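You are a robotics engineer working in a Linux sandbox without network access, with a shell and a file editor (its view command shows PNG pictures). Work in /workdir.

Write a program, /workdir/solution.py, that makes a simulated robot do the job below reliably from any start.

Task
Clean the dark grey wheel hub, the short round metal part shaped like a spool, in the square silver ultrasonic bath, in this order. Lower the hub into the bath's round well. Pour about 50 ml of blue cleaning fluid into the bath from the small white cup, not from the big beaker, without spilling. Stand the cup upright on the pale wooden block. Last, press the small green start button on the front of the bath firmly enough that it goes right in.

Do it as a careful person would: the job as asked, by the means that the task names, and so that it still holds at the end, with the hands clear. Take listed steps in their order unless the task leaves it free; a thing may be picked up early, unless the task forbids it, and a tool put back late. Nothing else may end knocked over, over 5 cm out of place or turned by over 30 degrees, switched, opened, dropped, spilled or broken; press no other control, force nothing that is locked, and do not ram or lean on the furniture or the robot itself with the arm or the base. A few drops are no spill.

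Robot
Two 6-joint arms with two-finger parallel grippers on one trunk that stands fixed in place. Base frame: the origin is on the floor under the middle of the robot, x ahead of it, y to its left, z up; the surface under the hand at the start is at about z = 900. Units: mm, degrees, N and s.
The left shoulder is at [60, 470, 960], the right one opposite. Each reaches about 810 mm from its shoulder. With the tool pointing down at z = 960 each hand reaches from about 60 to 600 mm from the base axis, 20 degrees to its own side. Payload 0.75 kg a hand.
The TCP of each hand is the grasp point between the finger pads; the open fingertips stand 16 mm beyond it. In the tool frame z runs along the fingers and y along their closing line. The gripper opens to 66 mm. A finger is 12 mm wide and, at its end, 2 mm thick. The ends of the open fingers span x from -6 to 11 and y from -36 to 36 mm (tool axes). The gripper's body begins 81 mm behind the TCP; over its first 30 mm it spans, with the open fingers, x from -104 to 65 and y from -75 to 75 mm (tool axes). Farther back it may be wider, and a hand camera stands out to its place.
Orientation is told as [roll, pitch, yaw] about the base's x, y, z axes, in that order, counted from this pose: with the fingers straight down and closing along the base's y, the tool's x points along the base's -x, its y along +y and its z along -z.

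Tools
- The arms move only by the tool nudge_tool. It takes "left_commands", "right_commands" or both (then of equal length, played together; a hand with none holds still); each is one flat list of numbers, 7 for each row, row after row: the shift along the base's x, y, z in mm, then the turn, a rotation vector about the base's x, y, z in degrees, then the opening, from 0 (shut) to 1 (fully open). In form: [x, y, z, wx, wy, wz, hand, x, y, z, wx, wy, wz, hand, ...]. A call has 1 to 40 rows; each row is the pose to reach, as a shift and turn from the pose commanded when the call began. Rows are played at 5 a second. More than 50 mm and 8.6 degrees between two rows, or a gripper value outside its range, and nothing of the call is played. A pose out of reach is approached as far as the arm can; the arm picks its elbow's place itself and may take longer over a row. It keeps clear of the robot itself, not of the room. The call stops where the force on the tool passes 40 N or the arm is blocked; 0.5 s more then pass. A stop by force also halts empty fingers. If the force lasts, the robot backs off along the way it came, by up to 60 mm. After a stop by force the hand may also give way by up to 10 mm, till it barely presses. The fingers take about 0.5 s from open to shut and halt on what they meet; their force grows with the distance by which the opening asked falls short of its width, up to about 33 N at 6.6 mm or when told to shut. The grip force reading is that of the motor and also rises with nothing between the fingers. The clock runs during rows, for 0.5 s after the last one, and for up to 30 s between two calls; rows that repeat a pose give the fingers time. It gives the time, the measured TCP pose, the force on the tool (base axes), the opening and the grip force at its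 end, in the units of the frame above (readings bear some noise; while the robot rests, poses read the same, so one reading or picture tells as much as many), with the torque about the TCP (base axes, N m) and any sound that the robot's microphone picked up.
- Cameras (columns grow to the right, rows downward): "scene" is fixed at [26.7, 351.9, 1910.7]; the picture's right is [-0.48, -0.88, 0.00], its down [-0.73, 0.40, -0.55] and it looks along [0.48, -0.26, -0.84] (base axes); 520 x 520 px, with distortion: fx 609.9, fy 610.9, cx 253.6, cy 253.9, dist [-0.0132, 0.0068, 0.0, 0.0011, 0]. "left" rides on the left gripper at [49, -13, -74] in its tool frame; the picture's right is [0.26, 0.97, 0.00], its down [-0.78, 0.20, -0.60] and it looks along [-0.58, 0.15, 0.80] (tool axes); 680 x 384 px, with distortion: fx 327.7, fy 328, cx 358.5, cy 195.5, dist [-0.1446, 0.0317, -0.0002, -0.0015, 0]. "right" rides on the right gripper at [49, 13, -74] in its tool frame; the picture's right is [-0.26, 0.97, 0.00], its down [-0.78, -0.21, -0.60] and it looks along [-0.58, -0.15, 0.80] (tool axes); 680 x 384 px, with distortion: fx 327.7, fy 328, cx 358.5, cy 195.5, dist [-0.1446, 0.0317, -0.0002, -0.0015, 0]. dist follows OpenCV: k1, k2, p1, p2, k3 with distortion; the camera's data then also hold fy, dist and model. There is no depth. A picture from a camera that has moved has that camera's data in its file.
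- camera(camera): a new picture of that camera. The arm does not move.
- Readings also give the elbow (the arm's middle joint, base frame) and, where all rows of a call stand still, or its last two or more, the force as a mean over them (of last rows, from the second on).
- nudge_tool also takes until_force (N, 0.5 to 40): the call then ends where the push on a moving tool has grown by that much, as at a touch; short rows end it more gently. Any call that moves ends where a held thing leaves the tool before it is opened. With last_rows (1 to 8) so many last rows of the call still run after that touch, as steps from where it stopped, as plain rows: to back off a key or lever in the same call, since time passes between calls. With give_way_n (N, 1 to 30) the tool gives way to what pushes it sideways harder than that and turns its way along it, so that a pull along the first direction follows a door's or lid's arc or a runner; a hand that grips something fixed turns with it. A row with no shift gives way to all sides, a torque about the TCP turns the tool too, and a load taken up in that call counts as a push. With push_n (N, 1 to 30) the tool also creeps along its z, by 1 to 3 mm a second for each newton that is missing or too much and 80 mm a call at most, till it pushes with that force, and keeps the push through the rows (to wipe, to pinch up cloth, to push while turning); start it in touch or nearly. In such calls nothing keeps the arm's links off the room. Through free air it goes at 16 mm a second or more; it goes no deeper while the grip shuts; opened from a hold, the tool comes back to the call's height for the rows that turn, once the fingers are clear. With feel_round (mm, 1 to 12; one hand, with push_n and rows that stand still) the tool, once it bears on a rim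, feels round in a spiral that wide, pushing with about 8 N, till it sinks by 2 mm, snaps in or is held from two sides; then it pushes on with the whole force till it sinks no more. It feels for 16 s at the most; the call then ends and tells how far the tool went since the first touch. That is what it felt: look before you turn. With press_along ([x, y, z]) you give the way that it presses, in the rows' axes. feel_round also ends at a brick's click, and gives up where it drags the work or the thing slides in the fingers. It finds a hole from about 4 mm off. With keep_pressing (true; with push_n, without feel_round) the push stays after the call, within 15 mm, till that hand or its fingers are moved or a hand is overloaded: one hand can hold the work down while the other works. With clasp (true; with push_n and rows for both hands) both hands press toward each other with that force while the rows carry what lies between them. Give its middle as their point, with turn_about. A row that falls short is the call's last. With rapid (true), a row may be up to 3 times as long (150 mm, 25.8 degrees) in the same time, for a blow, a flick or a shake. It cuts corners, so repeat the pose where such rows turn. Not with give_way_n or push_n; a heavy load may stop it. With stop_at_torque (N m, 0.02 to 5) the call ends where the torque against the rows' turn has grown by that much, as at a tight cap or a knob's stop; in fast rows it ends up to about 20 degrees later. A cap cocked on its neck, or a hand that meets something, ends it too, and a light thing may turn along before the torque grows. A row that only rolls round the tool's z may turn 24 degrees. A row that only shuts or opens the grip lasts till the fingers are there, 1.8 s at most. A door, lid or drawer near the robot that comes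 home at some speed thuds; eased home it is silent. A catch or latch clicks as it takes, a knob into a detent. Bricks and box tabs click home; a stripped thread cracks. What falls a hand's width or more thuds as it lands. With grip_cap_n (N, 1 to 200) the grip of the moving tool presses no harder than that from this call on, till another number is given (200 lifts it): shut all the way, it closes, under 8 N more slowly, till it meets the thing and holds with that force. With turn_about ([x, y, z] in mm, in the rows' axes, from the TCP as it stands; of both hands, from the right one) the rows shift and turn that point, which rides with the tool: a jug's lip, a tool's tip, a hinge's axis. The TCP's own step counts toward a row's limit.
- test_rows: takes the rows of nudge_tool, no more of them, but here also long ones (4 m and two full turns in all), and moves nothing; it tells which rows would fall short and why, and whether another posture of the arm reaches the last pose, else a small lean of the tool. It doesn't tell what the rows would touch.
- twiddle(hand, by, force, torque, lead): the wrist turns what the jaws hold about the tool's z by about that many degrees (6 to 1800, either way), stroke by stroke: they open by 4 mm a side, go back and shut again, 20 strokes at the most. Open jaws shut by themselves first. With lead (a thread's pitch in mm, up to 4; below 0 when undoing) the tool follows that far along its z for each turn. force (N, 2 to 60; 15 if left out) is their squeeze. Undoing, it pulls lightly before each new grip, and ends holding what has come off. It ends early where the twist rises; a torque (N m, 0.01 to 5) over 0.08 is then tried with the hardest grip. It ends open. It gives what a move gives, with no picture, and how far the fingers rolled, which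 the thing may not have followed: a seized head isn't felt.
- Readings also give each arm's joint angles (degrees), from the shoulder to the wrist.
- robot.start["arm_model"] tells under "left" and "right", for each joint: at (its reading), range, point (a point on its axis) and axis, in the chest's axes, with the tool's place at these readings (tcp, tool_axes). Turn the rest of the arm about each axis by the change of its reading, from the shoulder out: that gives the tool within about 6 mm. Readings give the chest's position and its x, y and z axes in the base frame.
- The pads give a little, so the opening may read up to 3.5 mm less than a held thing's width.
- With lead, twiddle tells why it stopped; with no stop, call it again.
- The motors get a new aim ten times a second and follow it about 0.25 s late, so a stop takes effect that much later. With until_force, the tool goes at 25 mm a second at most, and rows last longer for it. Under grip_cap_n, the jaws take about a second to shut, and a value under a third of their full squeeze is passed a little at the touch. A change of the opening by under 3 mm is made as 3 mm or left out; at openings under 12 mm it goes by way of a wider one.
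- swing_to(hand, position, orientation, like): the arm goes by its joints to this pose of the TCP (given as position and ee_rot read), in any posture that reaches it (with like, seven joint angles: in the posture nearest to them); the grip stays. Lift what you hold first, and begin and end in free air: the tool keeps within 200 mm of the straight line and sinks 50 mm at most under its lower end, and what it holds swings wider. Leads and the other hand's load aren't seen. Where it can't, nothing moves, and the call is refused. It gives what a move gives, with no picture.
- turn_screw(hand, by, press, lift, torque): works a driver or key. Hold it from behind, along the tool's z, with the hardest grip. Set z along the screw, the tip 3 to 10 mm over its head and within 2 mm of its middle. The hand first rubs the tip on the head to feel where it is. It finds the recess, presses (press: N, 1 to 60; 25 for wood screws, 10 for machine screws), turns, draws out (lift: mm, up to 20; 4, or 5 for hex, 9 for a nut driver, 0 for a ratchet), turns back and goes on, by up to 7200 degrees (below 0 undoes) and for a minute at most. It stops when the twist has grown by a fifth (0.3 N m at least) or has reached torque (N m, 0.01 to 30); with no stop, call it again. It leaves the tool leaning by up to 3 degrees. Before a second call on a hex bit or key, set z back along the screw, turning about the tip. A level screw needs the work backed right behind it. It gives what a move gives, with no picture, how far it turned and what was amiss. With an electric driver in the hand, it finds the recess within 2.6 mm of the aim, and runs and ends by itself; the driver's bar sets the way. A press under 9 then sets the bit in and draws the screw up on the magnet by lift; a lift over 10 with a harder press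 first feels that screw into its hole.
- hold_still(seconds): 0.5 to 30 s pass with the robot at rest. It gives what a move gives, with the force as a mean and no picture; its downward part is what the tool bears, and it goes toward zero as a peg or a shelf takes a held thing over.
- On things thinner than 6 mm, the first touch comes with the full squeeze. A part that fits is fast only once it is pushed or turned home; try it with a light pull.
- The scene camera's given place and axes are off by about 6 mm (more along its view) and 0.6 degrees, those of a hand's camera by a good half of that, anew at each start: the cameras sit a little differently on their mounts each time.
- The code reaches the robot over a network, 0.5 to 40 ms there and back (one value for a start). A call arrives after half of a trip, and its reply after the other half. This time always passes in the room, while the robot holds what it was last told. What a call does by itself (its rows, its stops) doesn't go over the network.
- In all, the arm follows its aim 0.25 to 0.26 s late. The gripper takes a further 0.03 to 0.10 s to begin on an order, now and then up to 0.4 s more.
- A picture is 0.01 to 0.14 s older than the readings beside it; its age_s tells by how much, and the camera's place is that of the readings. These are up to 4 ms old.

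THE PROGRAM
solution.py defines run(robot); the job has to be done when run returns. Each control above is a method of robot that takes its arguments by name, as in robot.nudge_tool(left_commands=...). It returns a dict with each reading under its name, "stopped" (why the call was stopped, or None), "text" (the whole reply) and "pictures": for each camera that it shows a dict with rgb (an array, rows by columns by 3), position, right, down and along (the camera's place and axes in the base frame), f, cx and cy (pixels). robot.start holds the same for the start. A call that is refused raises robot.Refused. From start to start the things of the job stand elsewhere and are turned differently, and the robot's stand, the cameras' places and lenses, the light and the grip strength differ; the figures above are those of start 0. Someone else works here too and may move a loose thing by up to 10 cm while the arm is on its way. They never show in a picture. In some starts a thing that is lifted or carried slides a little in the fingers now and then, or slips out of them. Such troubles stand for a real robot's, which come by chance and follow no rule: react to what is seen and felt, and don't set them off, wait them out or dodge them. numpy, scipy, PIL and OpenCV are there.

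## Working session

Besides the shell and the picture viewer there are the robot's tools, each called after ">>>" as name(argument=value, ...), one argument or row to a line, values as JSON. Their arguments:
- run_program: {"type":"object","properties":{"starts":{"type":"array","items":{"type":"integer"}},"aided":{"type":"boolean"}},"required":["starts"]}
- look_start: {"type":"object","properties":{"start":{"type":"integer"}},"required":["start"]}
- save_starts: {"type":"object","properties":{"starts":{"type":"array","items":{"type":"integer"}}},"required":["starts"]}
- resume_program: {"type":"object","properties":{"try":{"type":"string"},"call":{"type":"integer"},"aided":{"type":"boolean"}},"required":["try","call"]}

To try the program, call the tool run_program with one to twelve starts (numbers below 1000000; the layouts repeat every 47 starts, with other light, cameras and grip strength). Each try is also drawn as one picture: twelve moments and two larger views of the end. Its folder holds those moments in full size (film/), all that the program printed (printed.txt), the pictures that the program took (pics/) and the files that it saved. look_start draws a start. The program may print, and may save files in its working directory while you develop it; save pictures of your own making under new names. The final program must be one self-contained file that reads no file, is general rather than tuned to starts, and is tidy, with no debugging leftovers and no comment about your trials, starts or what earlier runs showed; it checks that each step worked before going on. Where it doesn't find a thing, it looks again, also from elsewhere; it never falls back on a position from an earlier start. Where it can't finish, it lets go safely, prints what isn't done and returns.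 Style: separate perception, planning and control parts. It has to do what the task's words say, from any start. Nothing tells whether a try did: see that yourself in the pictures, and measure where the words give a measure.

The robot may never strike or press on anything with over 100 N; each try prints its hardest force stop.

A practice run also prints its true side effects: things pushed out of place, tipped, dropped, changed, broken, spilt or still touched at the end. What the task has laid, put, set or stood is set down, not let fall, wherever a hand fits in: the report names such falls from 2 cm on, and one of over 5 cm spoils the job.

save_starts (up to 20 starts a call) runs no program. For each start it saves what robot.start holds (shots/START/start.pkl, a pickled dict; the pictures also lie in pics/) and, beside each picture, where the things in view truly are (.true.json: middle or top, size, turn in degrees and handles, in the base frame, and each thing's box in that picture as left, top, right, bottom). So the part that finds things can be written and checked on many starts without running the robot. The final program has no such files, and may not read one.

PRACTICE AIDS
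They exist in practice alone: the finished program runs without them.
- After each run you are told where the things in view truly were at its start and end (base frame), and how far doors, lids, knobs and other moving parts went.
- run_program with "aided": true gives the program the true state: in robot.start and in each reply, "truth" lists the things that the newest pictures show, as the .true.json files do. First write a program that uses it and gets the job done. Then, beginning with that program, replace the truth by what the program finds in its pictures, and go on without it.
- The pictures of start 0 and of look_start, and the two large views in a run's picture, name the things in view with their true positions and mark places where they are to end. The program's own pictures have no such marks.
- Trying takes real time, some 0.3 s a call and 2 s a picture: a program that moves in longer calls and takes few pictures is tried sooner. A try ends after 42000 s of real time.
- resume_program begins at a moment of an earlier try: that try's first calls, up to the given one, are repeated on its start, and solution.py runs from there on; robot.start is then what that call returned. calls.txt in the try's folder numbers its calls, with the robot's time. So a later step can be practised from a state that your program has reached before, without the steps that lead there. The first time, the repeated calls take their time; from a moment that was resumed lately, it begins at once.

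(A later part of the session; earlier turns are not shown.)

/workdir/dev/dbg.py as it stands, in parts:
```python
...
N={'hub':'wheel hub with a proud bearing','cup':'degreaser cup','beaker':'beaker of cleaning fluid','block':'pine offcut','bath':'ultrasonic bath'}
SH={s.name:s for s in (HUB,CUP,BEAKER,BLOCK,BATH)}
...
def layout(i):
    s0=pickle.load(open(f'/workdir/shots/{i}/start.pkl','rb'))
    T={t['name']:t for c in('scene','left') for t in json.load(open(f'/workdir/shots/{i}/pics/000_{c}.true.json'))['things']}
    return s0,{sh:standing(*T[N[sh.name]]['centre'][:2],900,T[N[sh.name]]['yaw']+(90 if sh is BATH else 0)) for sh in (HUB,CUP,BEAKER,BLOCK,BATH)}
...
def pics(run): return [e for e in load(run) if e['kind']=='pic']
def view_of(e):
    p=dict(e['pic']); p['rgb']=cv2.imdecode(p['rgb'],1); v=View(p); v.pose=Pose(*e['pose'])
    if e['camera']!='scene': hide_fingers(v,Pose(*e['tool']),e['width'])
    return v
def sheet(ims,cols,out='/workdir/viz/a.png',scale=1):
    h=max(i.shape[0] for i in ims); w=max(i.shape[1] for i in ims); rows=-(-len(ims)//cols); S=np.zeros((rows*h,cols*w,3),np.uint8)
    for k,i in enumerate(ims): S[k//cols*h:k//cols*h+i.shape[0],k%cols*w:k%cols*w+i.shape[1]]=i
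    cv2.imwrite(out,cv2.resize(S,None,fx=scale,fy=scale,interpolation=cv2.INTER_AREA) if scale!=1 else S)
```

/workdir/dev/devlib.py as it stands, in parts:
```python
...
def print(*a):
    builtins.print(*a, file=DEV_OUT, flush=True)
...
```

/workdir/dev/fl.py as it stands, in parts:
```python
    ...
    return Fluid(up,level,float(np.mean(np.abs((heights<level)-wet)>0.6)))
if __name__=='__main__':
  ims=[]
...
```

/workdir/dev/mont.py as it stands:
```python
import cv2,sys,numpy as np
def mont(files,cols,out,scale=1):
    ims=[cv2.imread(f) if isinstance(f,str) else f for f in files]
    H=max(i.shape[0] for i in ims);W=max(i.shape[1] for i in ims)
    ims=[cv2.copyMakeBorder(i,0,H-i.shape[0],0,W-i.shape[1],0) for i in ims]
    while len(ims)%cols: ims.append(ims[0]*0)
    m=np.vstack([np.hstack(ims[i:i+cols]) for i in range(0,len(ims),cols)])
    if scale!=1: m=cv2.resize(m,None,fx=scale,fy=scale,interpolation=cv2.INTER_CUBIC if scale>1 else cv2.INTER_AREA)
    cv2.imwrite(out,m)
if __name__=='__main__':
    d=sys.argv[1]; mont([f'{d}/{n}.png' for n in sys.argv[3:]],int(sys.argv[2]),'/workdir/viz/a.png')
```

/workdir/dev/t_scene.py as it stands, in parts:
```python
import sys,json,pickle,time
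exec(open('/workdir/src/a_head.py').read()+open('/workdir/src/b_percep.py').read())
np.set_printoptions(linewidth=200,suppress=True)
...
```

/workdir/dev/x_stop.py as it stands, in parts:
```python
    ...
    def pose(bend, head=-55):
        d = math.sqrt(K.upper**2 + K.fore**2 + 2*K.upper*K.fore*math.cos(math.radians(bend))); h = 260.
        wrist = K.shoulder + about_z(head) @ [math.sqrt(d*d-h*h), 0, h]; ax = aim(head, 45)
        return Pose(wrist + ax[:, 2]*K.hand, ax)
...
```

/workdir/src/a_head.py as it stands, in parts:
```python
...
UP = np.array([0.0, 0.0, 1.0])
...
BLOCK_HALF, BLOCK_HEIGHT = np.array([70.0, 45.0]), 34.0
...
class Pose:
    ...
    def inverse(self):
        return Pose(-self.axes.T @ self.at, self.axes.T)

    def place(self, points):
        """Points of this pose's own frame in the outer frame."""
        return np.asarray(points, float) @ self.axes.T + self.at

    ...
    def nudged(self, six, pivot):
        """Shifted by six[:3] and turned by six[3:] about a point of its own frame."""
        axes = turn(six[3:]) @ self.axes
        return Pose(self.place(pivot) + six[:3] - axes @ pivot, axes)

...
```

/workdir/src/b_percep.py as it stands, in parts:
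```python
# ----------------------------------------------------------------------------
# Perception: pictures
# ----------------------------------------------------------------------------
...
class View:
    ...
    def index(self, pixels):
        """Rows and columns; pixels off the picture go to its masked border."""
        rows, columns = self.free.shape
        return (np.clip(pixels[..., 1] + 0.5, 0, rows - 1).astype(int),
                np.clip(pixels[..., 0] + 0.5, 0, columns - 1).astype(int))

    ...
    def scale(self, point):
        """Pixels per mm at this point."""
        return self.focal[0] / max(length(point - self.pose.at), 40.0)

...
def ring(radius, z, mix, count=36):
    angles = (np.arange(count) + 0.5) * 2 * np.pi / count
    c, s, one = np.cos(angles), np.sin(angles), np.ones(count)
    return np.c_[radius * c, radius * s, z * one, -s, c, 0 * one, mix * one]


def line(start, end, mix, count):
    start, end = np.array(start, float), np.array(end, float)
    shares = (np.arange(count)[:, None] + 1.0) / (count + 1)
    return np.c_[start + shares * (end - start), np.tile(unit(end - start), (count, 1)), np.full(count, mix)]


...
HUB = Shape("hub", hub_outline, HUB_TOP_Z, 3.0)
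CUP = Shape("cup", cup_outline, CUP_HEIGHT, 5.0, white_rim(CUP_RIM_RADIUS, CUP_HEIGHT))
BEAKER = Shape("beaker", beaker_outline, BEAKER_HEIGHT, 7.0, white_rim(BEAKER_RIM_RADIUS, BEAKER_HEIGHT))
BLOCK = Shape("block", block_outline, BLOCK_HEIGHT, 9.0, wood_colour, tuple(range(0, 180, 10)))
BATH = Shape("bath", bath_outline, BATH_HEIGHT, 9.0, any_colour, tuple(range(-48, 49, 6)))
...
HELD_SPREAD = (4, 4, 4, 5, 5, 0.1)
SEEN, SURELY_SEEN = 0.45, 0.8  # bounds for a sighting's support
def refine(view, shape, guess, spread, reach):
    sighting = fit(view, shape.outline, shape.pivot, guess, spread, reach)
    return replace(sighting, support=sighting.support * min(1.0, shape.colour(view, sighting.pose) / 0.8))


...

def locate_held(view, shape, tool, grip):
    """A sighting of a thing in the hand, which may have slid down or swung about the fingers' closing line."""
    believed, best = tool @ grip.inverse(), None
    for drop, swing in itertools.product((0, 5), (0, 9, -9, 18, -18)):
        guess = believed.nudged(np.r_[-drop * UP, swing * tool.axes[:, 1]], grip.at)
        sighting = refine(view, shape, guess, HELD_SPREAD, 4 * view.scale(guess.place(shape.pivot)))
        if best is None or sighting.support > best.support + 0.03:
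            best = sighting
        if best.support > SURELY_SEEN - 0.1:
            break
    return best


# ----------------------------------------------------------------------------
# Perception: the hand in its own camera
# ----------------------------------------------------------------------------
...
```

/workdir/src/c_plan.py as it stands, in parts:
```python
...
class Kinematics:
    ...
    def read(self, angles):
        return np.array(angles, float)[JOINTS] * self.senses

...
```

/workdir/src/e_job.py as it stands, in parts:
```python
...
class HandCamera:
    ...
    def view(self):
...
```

```bash
cd /workdir && cat dev/slides.py; python3 dev/slides.py 17 18 19 20 21 2>&1 | cut -c1-330
```

```text
import sys,re,glob
for d in sys.argv[1:]:
  for f in sorted(glob.glob('/workdir/runs/%03d_start*/out.txt'%int(d)),key=lambda f:int(re.search(r'start(\d+)',f)[1])):
    o=[];name=None;sup=None
    for l in open(f):
        m=re.search(r'left (hub|cup) held .* sup ([\d.]+)',l)
        if m: name,sup=m[1],float(m[2])
        m=re.match(r'width ([\d.]+)',l)
        if m: o.append('\n   w%s:'%m[1])
        m=re.search(r'grip \[(.*)\] tilt ([\d.]+) width ([\d.]+) t ([\d.]+)',l)
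        if m:
            x,y,z=map(float,m[1].split()); o.append('%s[%.0fs z%.1f a%.0f w%s%s]'%(name[0],float(m[4]),z,float(m[2]),m[3],'' if sup>.6 else ' sup%.2f'%sup))
        if 'left the tool' in l and l.startswith('SETBACK'): o.append('OUT@'+l.split()[1])
    print(f.split('/')[-2],' '.join(o))
017_start1 
   w31.3: h[34s z63.6 a26 w31.3] h[40s z64.0 a26 w31.1] 
   w30.2: h[88s z63.8 a26 w29.2] OUT@91.3
017_start2 
   w30.8: h[51s z64.0 a36 w30.8] h[59s z63.9 a36 w30.8] h[62s z63.8 a38 w30.7] 
   w58.4: c[103s z25.9 a45 w58.4] c[103s z25.9 a45 w58.4] c[111s z25.4 a46 w58.4] c[119s z25.9 a45 w58.4]
017_start3 
   w31.4: h[34s z63.5 a36 w31.4] h[40s z63.6 a36 w31.4] h[44s z63.5 a40 w31.4] 
   w58.6: c[125s z27.9 a44 w58.6] c[125s z27.9 a45 w58.6] c[132s z27.8 a46 w58.6] c[143s z27.8 a46 w58.6]
018_start0 
   w31.2: h[29s z63.7 a40 w31.2] h[37s z64.4 a42 w30.8] h[42s z64.3 a43 w30.8] 
   w58.0: c[88s z27.1 a44 w58.0] c[88s z27.1 a44 w58.0] c[100s z27.6 a43 w58.0] c[105s z27.2 a44 w58.0] c[111s z25.6 a42 w57.6]
018_start1 
   w31.3: h[28s z63.6 a26 w31.3] h[32s z64.1 a26 w31.1] h[35s z63.8 a27 w31.1] 
   w58.1: c[77s z28.0 a45 w58.1] c[77s z28.0 a45 w58.1] c[84s z27.8 a46 w58.1] c[88s z27.9 a46 w58.1] c[93s z26.3 a42 w57.8]
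018_start4 
   w30.8: h[30s z63.6 a31 w30.8] h[37s z63.5 a31 w30.8] h[41s z63.5 a33 w30.8] 
   w58.5: c[89s z28.4 a46 w58.5] c[89s z28.4 a46 w58.5] c[96s z38.8 a24 w59.3] c[100s z37.9 a26 w59.3] 
   w57.8: c[144s z27.6 a45 w57.8] c[144s z27.6 a45 w57.8] c[151s z27.4 a46 w57.8] c[156s z27.9 a46 w57.8] c[160s z27.5 a45 w57.8]
018_start5 
   w31.3: h[29s z63.9 a26 w31.3] h[35s z65.5 a28 w31.1] h[40s z65.3 a29 w31.1] 
   w57.8: c[76s z24.4 a45 w57.8] c[76s z24.4 a45 w57.8] c[82s z24.0 a46 w57.8] c[86s z22.6 a43 w57.2] c[90s z21.4 a40 w57.1]
018_start6 
   w31.4: h[30s z63.9 a36 w31.4] h[38s z63.7 a36 w31.0] h[42s z63.6 a40 w31.0] 
   w58.2: c[90s z22.8 a44 w58.2] c[90s z22.8 a44 w58.2] c[103s z23.6 a43 w58.2] c[108s z22.8 a43 w58.2] c[126s z22.8 a44 w58.2]
018_start7 
   w30.4: h[30s z64.1 a29 w29.2] 
   w29.2: h[57s z64.0 a31 w29.2] h[65s z63.7 a31 w29.2] h[70s z63.8 a32 w29.2] 
   w58.2: c[118s z27.7 a45 w58.2] c[118s z27.7 a45 w58.2] c[126s z28.2 a44 w58.2] c[132s z27.8 a44 w58.2] c[136s z27.5 a45 w58.2]
019_start7 
020_start1 
020_start6 
021_start4 
   w30.8: h[27s z63.5 a31 w30.8] OUT@29.7
021_start6 
   w29.1: h[31s z63.7 a41 w29.1] h[39s z63.5 a41 w29.1] h[46s z63.4 a44 w29.1] 
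   w57.6: c[81s z28.2 a42 w57.6] c[81s z28.3 a42 w57.6] c[95s z28.4 a41 w57.6] c[106s z27.5 a42 w57.6] c[108s z27.5 a42 w57.6] 
   w57.6: c[142s z26.3 a44 w57.6] c[142s z26.3 a44 w57.6] c[155s z27.0 a43 w57.3] c[166s z26.3 a44 w57.3] c[167s z26.3 a44 w57.3] 
   w57.3: c[210s z27.3 a42 w57.3] c[210s z27.4 a42 w57.3] c[223s z27.4 a41 w57.6] c[232s z27.4 a42 w57.6] c[233s z27.4 a42 w57.6]
021_start8 
   w31.3: h[46s z63.6 a26 w31.3] h[51s z63.5 a26 w31.3] h[52s z63.6 a26 w31.3] h[56s z63.5 a28 w31.3] 
   w57.5: c[93s z26.5 a44 w57.5] c[93s z26.5 a45 w57.5] c[99s z26.0 a45 w57.5] c[101s z25.9 a45 w57.5] c[104s z25.9 a44 w57.5] c[109s z26.2 a44 w57.5]
021_start9 
   w31.0: h[28s z63.9 a31 w31.0] h[37s z63.8 a32 w31.0] h[42s z64.0 a35 w31.0] 
   w58.2: c[88s z26.6 a45 w58.2] c[88s z26.5 a45 w58.2] c[94s z26.5 a45 w60.2 sup0.19] c[99s z20.5 a57 w60.2 sup0.48] c[103s z20.5 a57 w60.2 sup0.30] c[114s z10.8 a51 w55.4] c[115s z10.9 a51 w55.4]
021_start10 
   w31.0: h[28s z63.7 a26 w31.0] h[32s z63.6 a26 w31.0] h[37s z63.7 a28 w31.0] 
   w57.2: c[72s z25.9 a45 w57.2] c[72s z25.9 a45 w57.2] c[79s z25.7 a45 w57.2] c[85s z25.7 a45 w57.2] c[89s z23.2 a45 w56.4]
021_start11 
   w29.2: h[34s z63.7 a40 w29.2] h[44s z63.6 a41 w29.2] h[49s z63.5 a42 w29.0] 
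   w58.0: c[90s z27.8 a42 w58.0] c[90s z27.7 a42 w58.0] c[100s z23.5 a38 w56.5] c[103s z23.3 a38 w56.5] c[108s z23.6 a38 w56.5] c[114s z21.2 a35 w55.6]
021_start12 
   w30.0: h[30s z64.0 a35 w29.2] h[38s z69.4 a39 w28.8] h[45s z69.3 a40 w28.8] 
   w57.8: c[81s z35.1 a36 w58.5] c[81s z35.3 a36 w58.5] c[91s z34.9 a37 w58.5] c[100s z35.2 a34 w58.5 sup0.49] c[104s z31.6 a32 w57.5]
021_start13 
   w31.1: h[61s z65.1 a35 w31.1] h[67s z65.0 a35 w31.1] h[71s z64.8 a38 w31.1] 
   w57.8: c[114s z26.1 a44 w57.5] c[114s z26.0 a44 w57.5] c[121s z25.6 a45 w57.5] c[126s z25.9 a44 w57.5] c[131s z25.9 a44 w57.5]
```

```bash
cd /workdir && grep -v "offsets" runs/021_start9/out.txt | cut -c1-200 | tail -62; cat dev/show.py
```

```text
 p12 left hub  at [669.7 208.7 973. ] lean 0.5 sup 0.84 view 1.00 true [669.0, 218.0, 996.0] err [ 1. -9. -1.]
 p13 left block  at [273.1  46.2 899.9] lean 0.8 sup 0.98 view 1.00 true [272.0, 50.0, 917.0] err [ 1. -4. -0.]
 p14 right block note at [272.7  77.4 953.7] lean 6.1 sup 0.88 view 1.00 true [272.0, 50.0, 917.0] err [ 1. 27. 54.]
 p15 left bath  at [654.3 173.4 900.1] lean 0.3 sup 0.67 view 0.76 true [649.0, 183.0, 970.0] err [  5. -10.   0.]
 p16 right bath note at [668.9 215.5 936.4] lean 2.1 sup 0.51 view 0.51 true [649.0, 183.0, 970.0] err [20. 33. 36.]
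 p17 left cup  at [462.5 121.  902.6] lean 0.6 sup 0.90 view 1.00 true [460.0, 129.0, 935.0] err [ 2. -8.  3.]
  fluid 94.37940762890892
 p18 left cup  at [461.2 120.2 901.8] lean 0.3 sup 0.97 view 1.00 true [460.0, 129.0, 935.0] err [ 1. -9.  2.]
  fluid 93.83526187369112
 p19 left cup  at [460.9 119.5 900.2] lean 0.5 sup 0.94 view 0.81 true [460.0, 129.0, 935.0] err [  1. -10.   0.]
  fluid 96.00877815052824
  off [ 1.1  0.2 -0.2]
 p20 left cup  at [460.6 120.3 900.5] lean 0.4 sup 0.93 view 0.67 true [460.0, 129.0, 935.0] err [ 1. -9.  0.]
  fluid 95.88521080193317
  off [-0.1 -0.1 -0.1]
 p21 left cup  at [458.6 119.3 898.7] lean 2.0 sup 0.85 view 0.46 true [460.0, 129.0, 935.0] err [ -1. -10.  -1.]
  fluid 96.9737500199651
  off [ 1.9 -1.5  0.4]
width 58.2 21.4
 p22 left cup held at [459.3 125.4 923.1] lean 2.0 sup 0.94 view 0.46 true [459.0, 132.0, 959.0] err [ 0. -7.  0.]
     grip [-6.5  2.7 26.6] tilt 45.2 width 58.2 t 88.0 pinch 0.0
 p23 left cup held at [459.4 125.6 923.2] lean 2.3 sup 0.95 view 0.46 true [459.0, 132.0, 959.0] err [ 0. -6.  0.]
     grip [-6.6  2.6 26.5] tilt 45.2 width 58.2 t 88.0 pinch 0.0
  fluid 95.5 cup lean 2.3 ('true', 1)
CHECKPOINT pour call 56 t 88.0
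 p24 left cup held at [ 611.8  142.7 1081. ] lean 19.4 sup 0.19 view 0.54 true [600.0, 159.0, 1099.0] err [ 12. -16.  21.]
     grip [-6.6  2.6 26.5] tilt 45.2 width 60.2 t 93.8 pinch 0.0
  fluid 60.5 cup lean 0.6 ('true', 5)
 p25 right bath check at [652.1 171.5 900.3] lean 0.1 sup 0.53 view 0.51 true [649.0, 183.0, 970.0] err [  3. -12.   0.]
 p26 right block check at [274.5  44.8 900.6] lean 0.2 sup 0.88 view 1.00 true [272.0, 50.0, 917.0] err [ 3. -5.  1.]
 p27 left cup held at [ 626.   126.1 1071.2] lean 35.5 sup 0.48 view 0.51 true [630.0, 143.0, 1084.0] err [ -4. -17.  37.]
     grip [-5.9 -2.4 20.5] tilt 56.7 width 60.2 t 99.1 pinch 0.0
  cup lean 35.5 ('true', 41)
POUR t 99.1 V 60.5 last 79.5
 p28 left cup held at [269.8  50.  986.9] lean 9.5 sup 0.30 view 0.49 true [274.0, 48.0, 1002.0] err [-4.  2. 33.]
     grip [-5.9 -2.4 20.5] tilt 56.7 width 60.2 t 103.2 pinch 0.0
  fluid 52.7 cup lean 1.5 ('true', 19)
LEFT 52.7 poured 7.7 t 103.2
 p29 right block check at [274.3  45.2 900.1] lean 0.1 sup 0.73 view 0.95 true [272.0, 50.0, 917.0] err [ 2. -5.  0.]
 p29 right block search at [274.3  45.9 899.7] lean 0.2 sup 0.73 view 0.95 true [272.0, 50.0, 917.0] err [ 2. -4. -0.]
  lower 10.0 [ 1.4 -4.6 14.8] 105.1
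  lower 18.0 [ 2.2 -4.8  4.9] 106.7
  lower 26.0 [ 2.8 -4.8 -6.2] 107.8
Setback: the block does not bear the cup
SETBACK 107.8 the block does not bear the cup
 p30 left cup held at [461.  115.2 934.2] lean 7.1 sup 0.98 view 0.51 true [457.0, 127.0, 966.0] err [  4. -12.   8.]
     grip [-4.4  2.  10.8] tilt 50.9 width 55.4 t 113.8 pinch 0.0
 p31 left cup held at [458.4 119.8 924. ] lean 0.3 sup 1.00 view 0.51 true [457.0, 128.0, 958.0] err [ 1. -8.  3.]
     grip [-4.5  2.2 10.9] tilt 50.7 width 55.4 t 115.2 pinch 0.0
  !! 116.8 {'stopped': 'stopped in row 5 (left hand): the force on the tool passed its limit at 45 N (the readings are from after the stop); the commanded pose is now the measured one'}
Setback: stopped in row 5 (left hand): the force on the tool passed its limit at 45 N (the readings are from after the stop); the commanded pose is now the measured one
SETBACK2 117.5 stopped in row 5 (left hand): the force on the tool passed its limit at 45 N (the readings are from after the stop); the commanded pose is now the measured one
 p32 right block check at [274.4  45.6 901. ] lean 0.3 sup 0.88 view 1.00 true [272.0, 50.0, 917.0] err [ 2. -4.  1.]
  lower 10.0 [  1.6   2.  -15.4] 120.5
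  lower 18.0 [ -0.5  -1.1 -16.5] 121.4
 p33 right cup stands at [283.9  37.8 918.2] lean 0.7 sup 0.42 view 1.00 true [283.0, 42.0, 935.0] err [ 1. -4. 18.]
 p34 left cup  at [288.1  36.8 901.1] lean 1.5 sup 0.78 view 1.00 true [283.0, 42.0, 935.0] err [ 5. -5.  1.]
  fluid 91.92848163624204
Setback: the cup is not seen standing on the block
SETBACK 133.4 the cup is not seen standing on the block
Not done: stand the cup on the block; press the start button
NOT DONE stand the cup on the block
# show.py run cols scale idx...   (idx like 3 or run:3)
exec(open('/workdir/dev/dbg.py').read())
run=sys.argv[1]; ims=[]
for a in sys.argv[4:]:
    r,i=a.split(':') if ':' in a else (run,a)
    e=pics(r)[int(i)]; v=view_of(e); im=(255*(v.rgb[...,::-1]/255)**.8).astype('uint8')
    for name,at,axes,*_ in {f[0]:f for f in e['fits']}.values(): im=draw(v,SH[name].outline,Pose(at,axes),crop=False,im=im)
    if im.shape[0]>384: im=cv2.resize(im,(384,384),interpolation=cv2.INTER_AREA)
    im=np.ascontiguousarray(im); cv2.putText(im,a,(5,20),0,.7,(0,255,255),2); ims.append(im)
sheet(ims,int(sys.argv[2]),scale=float(sys.argv[3]))
```

```bash
cd /workdir && cp -r src old/src6 && python3 - <<'E'
import re
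p='src/b_percep.py'; s=open(p).read()
old=s[s.index('def locate_held'):s.index('# ----------------------------------------------------------------------------\n# Perception: the hand in its own camera')]
new='''def locate_held(view, shape, tool, grip):
    """A sighting of a thing in the hand, which may have slid down or swung about the fingers' closing line."""
    believed, best = tool @ grip.inverse(), None
    slides = itertools.product((0, 5, 10, 15, 20, -5, -10), (0, 9, -9, 18, -18, 27, -27))
    for drop, swing in sorted(slides, key=lambda slide: math.hypot(slide[0], slide[1] / 2)):
        guess = believed.nudged(np.r_[-drop * UP, swing * tool.axes[:, 1]], grip.at)
        sighting = refine(view, shape, guess, HELD_SPREAD, 4 * view.scale(guess.place(shape.pivot)))
        if best is None or sighting.support > best.support + 0.03:
            best = sighting
        if best.support > SURELY_SEEN - 0.1:
            break
    return best


'''
open(p,'w').write(s.replace(old,new))
E
cat > dev/t_held.py <<'E'
exec(open('/workdir/dev/dbg.py').read())
import re
for run in sys.argv[1:]:
  for d in sorted(glob.glob('/workdir/runs/%03d_start%s'%(int(run.split('.')[0]),run.split('.')[1] if '.' in run else '*'))):
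    grip=None; last=None; o=[]
    for k,e in enumerate(pics(d)):
        for name,at,axes,sup,inv,note in e['fits']:
            if e['camera']!='left': continue
            tool=Pose(*e['tool'])
            if note=='' and name in('hub','cup'): grip=Pose(at,axes).inverse()@tool
            if note=='held':
                v=view_of(e); t0=time.time(); s=locate_held(v,SH[name],tool,grip); dt=time.time()-t0
                g=s.pose.inverse()@tool
                T={t['name']:t for t in e['truth'] or []}.get(N[name],{})
                c=s.pose.place(UP*(35 if name=='cup' else 22.5))
                o.append('%s%d[s%.2f z%.1f a%.0f dz%.0f l%.0f/%s %.1fs]'%(name[0],k,s.support,g.at[2],180-g.lean,c[2]-T.get('centre',[0,0,0])[2],s.pose.lean,T.get('tilt'),dt))
                if s.support>SEEN: grip=g
    print(d.split('/')[-1],' '.join(o),flush=True)
E
python3 dev/t_held.py 21 18.4 18.5
```

```text
021_start10 h9[s0.88 z63.7 a26 dz0 l1/0 0.0s] h10[s0.87 z63.6 a26 dz0 l11/12 0.0s] h12[s0.94 z63.7 a28 dz1 l0/0 0.0s] c23[s0.82 z26.0 a45 dz-1 l1/1 0.0s] c24[s0.82 z26.0 a45 dz-1 l1/1 0.0s] c25[s0.97 z25.7 a45 dz2 l1/0 0.0s] c28[s0.79 z25.6 a45 dz3 l36/37 0.0s] c29[s0.72 z23.2 a45 dz-1 l5/8 0.0s]
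021_start11 h9[s0.78 z63.7 a40 dz-0 l1/1 0.0s] h10[s0.81 z63.6 a41 dz1 l10/10 0.0s] h12[s0.82 z63.5 a42 dz2 l0/0 0.0s] c23[s0.86 z27.7 a43 dz-1 l1/1 0.0s] c24[s0.86 z27.7 a42 dz-1 l1/1 0.0s] c25[s0.91 z24.0 a38 dz1 l9/9 0.0s] c27[s0.94 z23.4 a38 dz1 l9/8 0.0s] c30[s1.00 z23.6 a37 dz2 l32/30 0.0s] c31[s0.94 z21.2 a35 dz0 l3/2 0.0s]
021_start12 h9[s0.83 z63.9 a35 dz1 l1/1 0.0s] h10[s0.81 z69.4 a39 dz1 l7/8 0.1s] h12[s0.84 z69.3 a41 dz1 l0/0 0.0s] c23[s0.99 z35.3 a36 dz-1 l9/8 0.1s] c24[s0.99 z35.3 a36 dz-1 l9/8 0.0s] c25[s0.75 z34.8 a37 dz2 l1/3 0.0s] c28[s0.48 z35.3 a34 dz1 l31/35 0.4s] c29[s1.00 z31.6 a33 dz3 l2/6 0.0s]
021_start13 h18[s0.91 z65.1 a35 dz1 l1/0 0.0s] h19[s0.93 z65.0 a35 dz2 l11/12 0.0s] h21[s0.92 z64.8 a38 dz2 l0/0 0.0s] c32[s0.79 z26.0 a44 dz-1 l1/1 0.0s] c33[s0.82 z26.0 a44 dz-1 l1/1 0.0s] c34[s0.92 z25.5 a45 dz2 l1/1 0.0s] c37[s0.78 z25.9 a44 dz1 l29/29 0.0s] c38[s0.73 z25.9 a44 dz1 l4/3 0.0s]
021_start4 h9[s0.87 z63.5 a31 dz1 l1/1 0.0s]
021_start6 h9[s0.83 z63.7 a41 dz-1 l1/1 0.0s] h10[s0.81 z63.5 a41 dz1 l10/11 0.0s] h12[s0.80 z63.4 a44 dz-0 l0/0 0.0s] c23[s0.73 z28.2 a42 dz-2 l3/1 0.0s] c24[s0.72 z28.3 a42 dz-2 l3/1 0.0s] c25[s0.97 z28.3 a41 dz2 l7/5 0.0s] c28[s0.69 z27.5 a42 dz-0 l1/4 0.4s] c29[s0.71 z27.5 a42 dz-1 l0/3 0.0s] c39[s0.84 z26.3 a44 dz-1 l1/1 0.0s] c40[s0.84 z26.3 a44 dz-1 l1/1 0.0s] c41[s0.91 z27.0 a43 dz1 l4/1 0.0s] c44[s0.74 z26.3 a44 dz-0 l1/2 0.0s] c45[s0.84 z26.3 a44 dz-1 l0/2 0.0s] c60[s0.80 z27.3 a42 dz-1 l2/0 0.0s] c61[s0.80 z27.4 a42 dz-1 l2/0 0.0s] c62[s1.00 z27.4 a41 dz-0 l6/4 0.0s] c65[s0.78 z27.4 a42 dz-1 l2/3 0.0s] c66[s0.77 z27.4 a42 dz-2 l1/2 0.0s]
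021_start8 h14[s0.92 z63.6 a26 dz-0 l1/1 0.0s] h15[s0.93 z63.5 a26 dz1 l11/12 0.0s] h17[s0.94 z63.5 a26 dz1 l12/12 0.0s] h19[s0.93 z63.5 a28 dz2 l0/0 0.0s] c30[s0.81 z26.5 a45 dz-1 l1/1 0.0s] c31[s0.85 z26.5 a45 dz-1 l1/1 0.0s] c32[s1.00 z26.0 a45 dz2 l2/1 0.0s] c34[s0.86 z25.9 a45 dz2 l1/1 0.0s] c37[s0.62 z25.9 a45 dz1 l31/32 0.4s] c38[s1.00 z26.2 a44 dz2 l1/1 0.0s]
021_start9 h9[s0.91 z63.9 a31 dz1 l1/1 0.0s] h10[s0.82 z63.8 a31 dz2 l13/13 0.0s] h11[s0.85 z64.0 a35 dz2 l1/0 0.0s] c22[s0.95 z26.6 a45 dz-1 l2/1 0.0s] c23[s0.93 z26.6 a45 dz-1 l2/1 0.0s] c24[s0.82 z42.0 a39 dz4 l7/5 0.2s] c27[s0.68 z42.2 a33 dz3 l40/41 0.4s] c28[s0.95 z41.6 a38 dz2 l20/19 0.0s] c30[s0.35 z41.4 a50 dz-27 l7/6 0.4s] c31[s0.23 z36.6 a59 dz-25 l10/2 0.4s]
018_start4 h9[s0.91 z63.6 a31 dz1 l1/0 0.0s] h10[s0.88 z63.5 a31 dz1 l11/11 0.0s] h12[s0.87 z63.5 a33 dz2 l1/0 0.0s] c23[s0.83 z28.5 a46 dz-1 l2/1 0.0s] c24[s0.86 z28.5 a46 dz-2 l2/1 0.0s] c25[s0.74 z39.0 a23 dz2 l22/20 0.3s] c27[s0.73 z37.9 a26 dz2 l13/15 0.0s] c39[s1.00 z27.6 a45 dz-1 l0/0 0.0s] c40[s1.00 z27.6 a45 dz-1 l0/0 0.0s] c41[s0.94 z27.2 a46 dz0 l3/3 0.0s] c44[s0.80 z27.9 a46 dz2 l34/35 0.0s] c45[s1.00 z27.6 a45 dz3 l8/7 0.0s]
018_start5 h9[s0.85 z63.9 a26 dz-0 l1/0 0.0s] h10[s0.83 z65.5 a28 dz0 l9/10 0.0s] h12[s0.85 z65.3 a29 dz1 l0/0 0.0s] c23[s0.91 z24.4 a45 dz-1 l1/0 0.0s] c24[s0.92 z24.4 a45 dz-1 l1/0 0.0s] c25[s0.97 z24.1 a46 dz2 l3/3 0.0s] c28[s0.88 z23.2 a43 dz1 l30/29 0.0s] c29[s0.93 z21.4 a40 dz0 l4/5 0.0s]
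```

```bash
cd /workdir && cat dev/mvs.py; python3 dev/mvs.py 21.4 24 33 | cut -c1-260; python3 dev/mvs.py 17.1 85 95 | cut -c1-260; grep -v offsets runs/021_start4/out.txt | sed -n 14,40p | cut -c1-200; ls runs/021_start4 runs/021_start4/film
```

```text
# mvs.py run t0 t1
exec(open('/workdir/dev/dbg.py').read())
s0=pickle.load(open('/workdir/shots/0/start.pkl','rb')); K=Kinematics(s0,'left')
for e in load(sys.argv[1]):
    if e['kind']=='move' and e['side']=='left' and float(sys.argv[2])<=e['reply']['t']<=float(sys.argv[3]):
        r=e['reply']; T=K.forward(e['q']+e['offsets']); C=K.forward(e['cmd'][-1]+e['offsets'])
        print(r['t'],len(e['cmd']),'at',T.at.round(0),'cmd-at',(C.at-T.at).round(0),'q',e['q'].round(0),'lead',(e['cmd'][-1]-e['q']).round(1),'F',r.get('left_force'),'w',r['left_width'],(r['stopped'] or '')[:22],r.get('heard') or '')
25.3 4 at [278. 105. 963.] cmd-at [ 0.  0. -1.] q [-59.  -2. 116.  -1.  36.   2.] lead [ 0.1  0.1  0.1 -0.1 -0.2 -0. ] F [0.1, -2.4, 8.7] w 30.8  
26.6 4 at [279. 104. 988.] cmd-at [ 1. -3. 23.] q [-59.  -3. 112.  -1.  43.   2.] lead [ 0.1 -2.3 -0.8 -0.5 -0.2  0.5] F [2.2, -1.1, -11.6] w 30.8  
29.0 33 at [ 278.  104. 1119.] cmd-at [317.  23.  29.] q [-59.  -6.  92.  -1.  66.   2.] lead [ 26.2  41.6 -60.2   0.6   5.2  -0.4] F [-3.0, 5.9, -5.6] w 0.0 stopped in row 6 (left 
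29.7 1 at [ 276.  103. 1118.] cmd-at [-1.  2. 15.] q [-59.  -6.  92.  -2.  66.   3.] lead [ 0.1 -1.6 -0.3 -0.2 -0.5  0.2] F [-1.2, -1.1, -6.2] w 0.0  
31.5 2 at [ 276.  103. 1118.] cmd-at [-1.  2. 15.] q [-59.  -6.  92.  -2.  66.   3.] lead [ 0.1 -1.6 -0.3 -0.2 -0.5  0.3] F [-0.7, 0.3, -3.5] w 66.1  
86.4 4 at [281. 206. 963.] cmd-at [-0. -0. -2.] q [-50. -14. 128.   2.  41.  -1.] lead [ 0.1  0.2  0.2 -0.4 -0.4  0.5] F [1.4, -1.1, 9.8] w 30.2  
87.7 4 at [281. 206. 993.] cmd-at [ 2. -2. 17.] q [-50. -16. 124.   2.  48.  -1.] lead [ 0.1 -2.  -0.7 -0.1 -0.1  0.2] F [0.9, -0.7, -14.0] w 29.2  
90.5 36 at [ 382.  203. 1132.] cmd-at [222.  77.   1.] q [-41.  -4.  85.   3.  75.  -5.] lead [ 19.5  41.3 -61.3   3.5  19.5  -6.4] F [0.6, 1.3, -0.7] w 0.0 stopped in row 8 (left thud
91.3 1 at [ 382.  203. 1132.] cmd-at [-0.  1. 10.] q [-41.  -4.  85.   3.  75.  -5.] lead [ 0.  -1.  -0.4  0.1 -0.4 -0.1] F [-5.7, 4.1, -8.3] w 0.0  
93.4 2 at [ 382.  203. 1132.] cmd-at [-1.  0. 10.] q [-41.  -4.  85.   3.  75.  -5.] lead [ 0.  -1.  -0.4 -0.1 -0.5 -0.1] F [-1.0, 2.4, -4.7] w 65.9  
width 30.8 32.8
 p9 left hub held at [278.8 104.7 925.1] lean 1.4 sup 0.87 view 0.79 true [272.0, 101.0, 947.0] err [7. 4. 1.]
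     grip [-0.6  1.1 63.5] tilt 30.8 width 30.8 t 26.6 pinch 9.26829268292683
  !! 29.0 {'stopped': 'stopped in row 6 (left hand): the held thing left the tool; the commanded pose is now the measured one'}
Setback: stopped in row 6 (left hand): the held thing left the tool; the commanded pose is now the measured one
SETBACK 29.7 stopped in row 6 (left hand): the held thing left the tool; the commanded pose is now the measured one
 p10 left hub  at [559.6 112.  959.8] lean 0.8 sup 0.22 view 1.00 true [130.0, 156.0, 868.0] err [430. -44. 135.]
 p11 left hub  at [641.7 174.4 951.3] lean 1.8 sup 0.26 view 1.00 true [130.0, 156.0, 868.0] err [512.  18. 126.]
 p12 left bath  at [622.3 151.4 899.5] lean 0.1 sup 0.90 view 0.47 true [616.0, 150.0, 970.0] err [ 6.  1. -0.]
 p13 right bath note at [634.  150.5 917. ] lean 1.3 sup 0.87 view 1.00 true [616.0, 150.0, 970.0] err [18.  1. 17.]
 p14 scene hub  at [504.4 -51.6 900.1] lean 0.0 sup 0.40 view 1.00 true [130.0, 156.0, 868.0] err [ 374. -208.   75.]
 p15 left hub  at [475.9 -22.6 882. ] lean 1.5 sup 0.37 view 0.98 true [130.0, 156.0, 868.0] err [ 346. -179.   57.]
 p16 left hub sweep at [286.9 495.2 917.3] lean 1.1 sup 0.27 view 0.97 true [130.0, 156.0, 868.0] err [157. 339.  92.]
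 p17 left hub sweep at [553.9 -20.8 883.1] lean 0.9 sup 0.36 view 1.00 true [130.0, 156.0, 868.0] err [ 424. -177.   58.]
 p18 left hub sweep at [ 609.1 -283.8  917.2] lean 0.8 sup 0.39 view 1.00 true [130.0, 156.0, 868.0] err [ 479. -440.   92.]
 p19 left hub  at [ 543.4 -128.8  916. ] lean 3.5 sup 0.33 view 1.00 true [130.0, 156.0, 868.0] err [ 413. -285.   91.]
Setback: the hub is nowhere to be seen
SETBACK 69.8 the hub is nowhere to be seen
 p20 left hub  at [709.6 172.6 955.8] lean 1.2 sup 0.22 view 1.00 true [130.0, 156.0, 868.0] err [580.  17. 131.]
 p21 left hub  at [588.5 179.3 989.8] lean 0.4 sup 0.23 view 1.00 true [130.0, 156.0, 868.0] err [459.  23. 165.]
 p22 left bath  at [623.9 151.9 901.1] lean 0.2 sup 0.89 view 0.45 true [616.0, 150.0, 970.0] err [8. 2. 1.]
 p23 right bath note at [634.3 151.3 916.7] lean 1.3 sup 0.86 view 1.00 true [616.0, 150.0, 970.0] err [18.  1. 17.]
 p24 scene hub  at [504.4 -51.6 900.1] lean 0.0 sup 0.41 view 1.00 true [130.0, 156.0, 868.0] err [ 374. -208.   75.]
 p25 left hub  at [474.  -20.  884.1] lean 2.9 sup 0.32 view 0.97 true [130.0, 156.0, 868.0] err [ 344. -176.   59.]
 p26 left hub sweep at [288.6 505.  897.7] lean 0.7 sup 0.27 view 0.97 true [130.0, 156.0, 868.0] err [159. 349.  73.]
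 p27 left hub sweep at [475.7 -37.8 915. ] lean 1.3 sup 0.31 view 1.00 true [130.0, 156.0, 868.0] err [ 346. -194.   90.]
 p28 left hub sweep at [ 630.9 -305.2  902.7] lean 0.8 sup 0.39 view 1.00 true [130.0, 156.0, 868.0] err [ 501. -461.   78.]
runs/021_start4:
calls.txt
film
film.png
log.pkl
out.txt
pics
printed.txt
solution.py

runs/021_start4/film:
00_0s.png
01_17s.png
02_35s.png
03_47s.png
04_60s.png
05_80s.png
06_97s.png
07_114s.png
08_129s.png
09_146s.png
10_170s.png
11_196s.png
```

```bash
cd /workdir && cat > dev/top.py <<'E'
exec(open('/workdir/dev/dbg.py').read())
def top(th,paths=(),label=''):
    im=np.full((300,300,3),235,np.uint8); f=lambda p:np.round(np.c_[(520-np.atleast_2d(p)[:,1])/2.8,(900-np.atleast_2d(p)[:,0])/2.8]).astype(np.int32)
    cv2.polylines(im,[f([[200,600],[200,-400]])],False,(0,0,0),1)
    for s,p in th.items():
        if s in(BATH,BLOCK):
            h=(100,100) if s is BATH else BLOCK_HALF; pts=p.place(np.array([[-1,1,0],[-1,-1,0],[1,-1,0],[1,1,0]])*[h[0],h[1],0])
        else: pts=p.place(ring({HUB:34,CUP:34,BEAKER:48}[s],0,0)[:,:3])
        cv2.fillPoly(im,[f(pts)],{HUB:(60,60,60),CUP:(255,100,0),BEAKER:(255,200,150),BATH:(170,170,170),BLOCK:(100,190,220)}[s])
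    cv2.circle(im,tuple(map(int,f([60,470])[0])),5,(0,0,255),-1)
    for P,c in paths: cv2.polylines(im,[f(P)],False,c,1)
    cv2.putText(im,label,(3,15),0,.45,(0,0,0),1); cv2.rectangle(im,(0,0),(299,299),(0,0,0),1)
    return im
if __name__=='__main__' and sys.argv[0].endswith('top.py'):
    sheet([top(layout(i)[1],label=str(i)) for i in range(20)],5)
E
python3 dev/top.py
```

```text
(no output)
```

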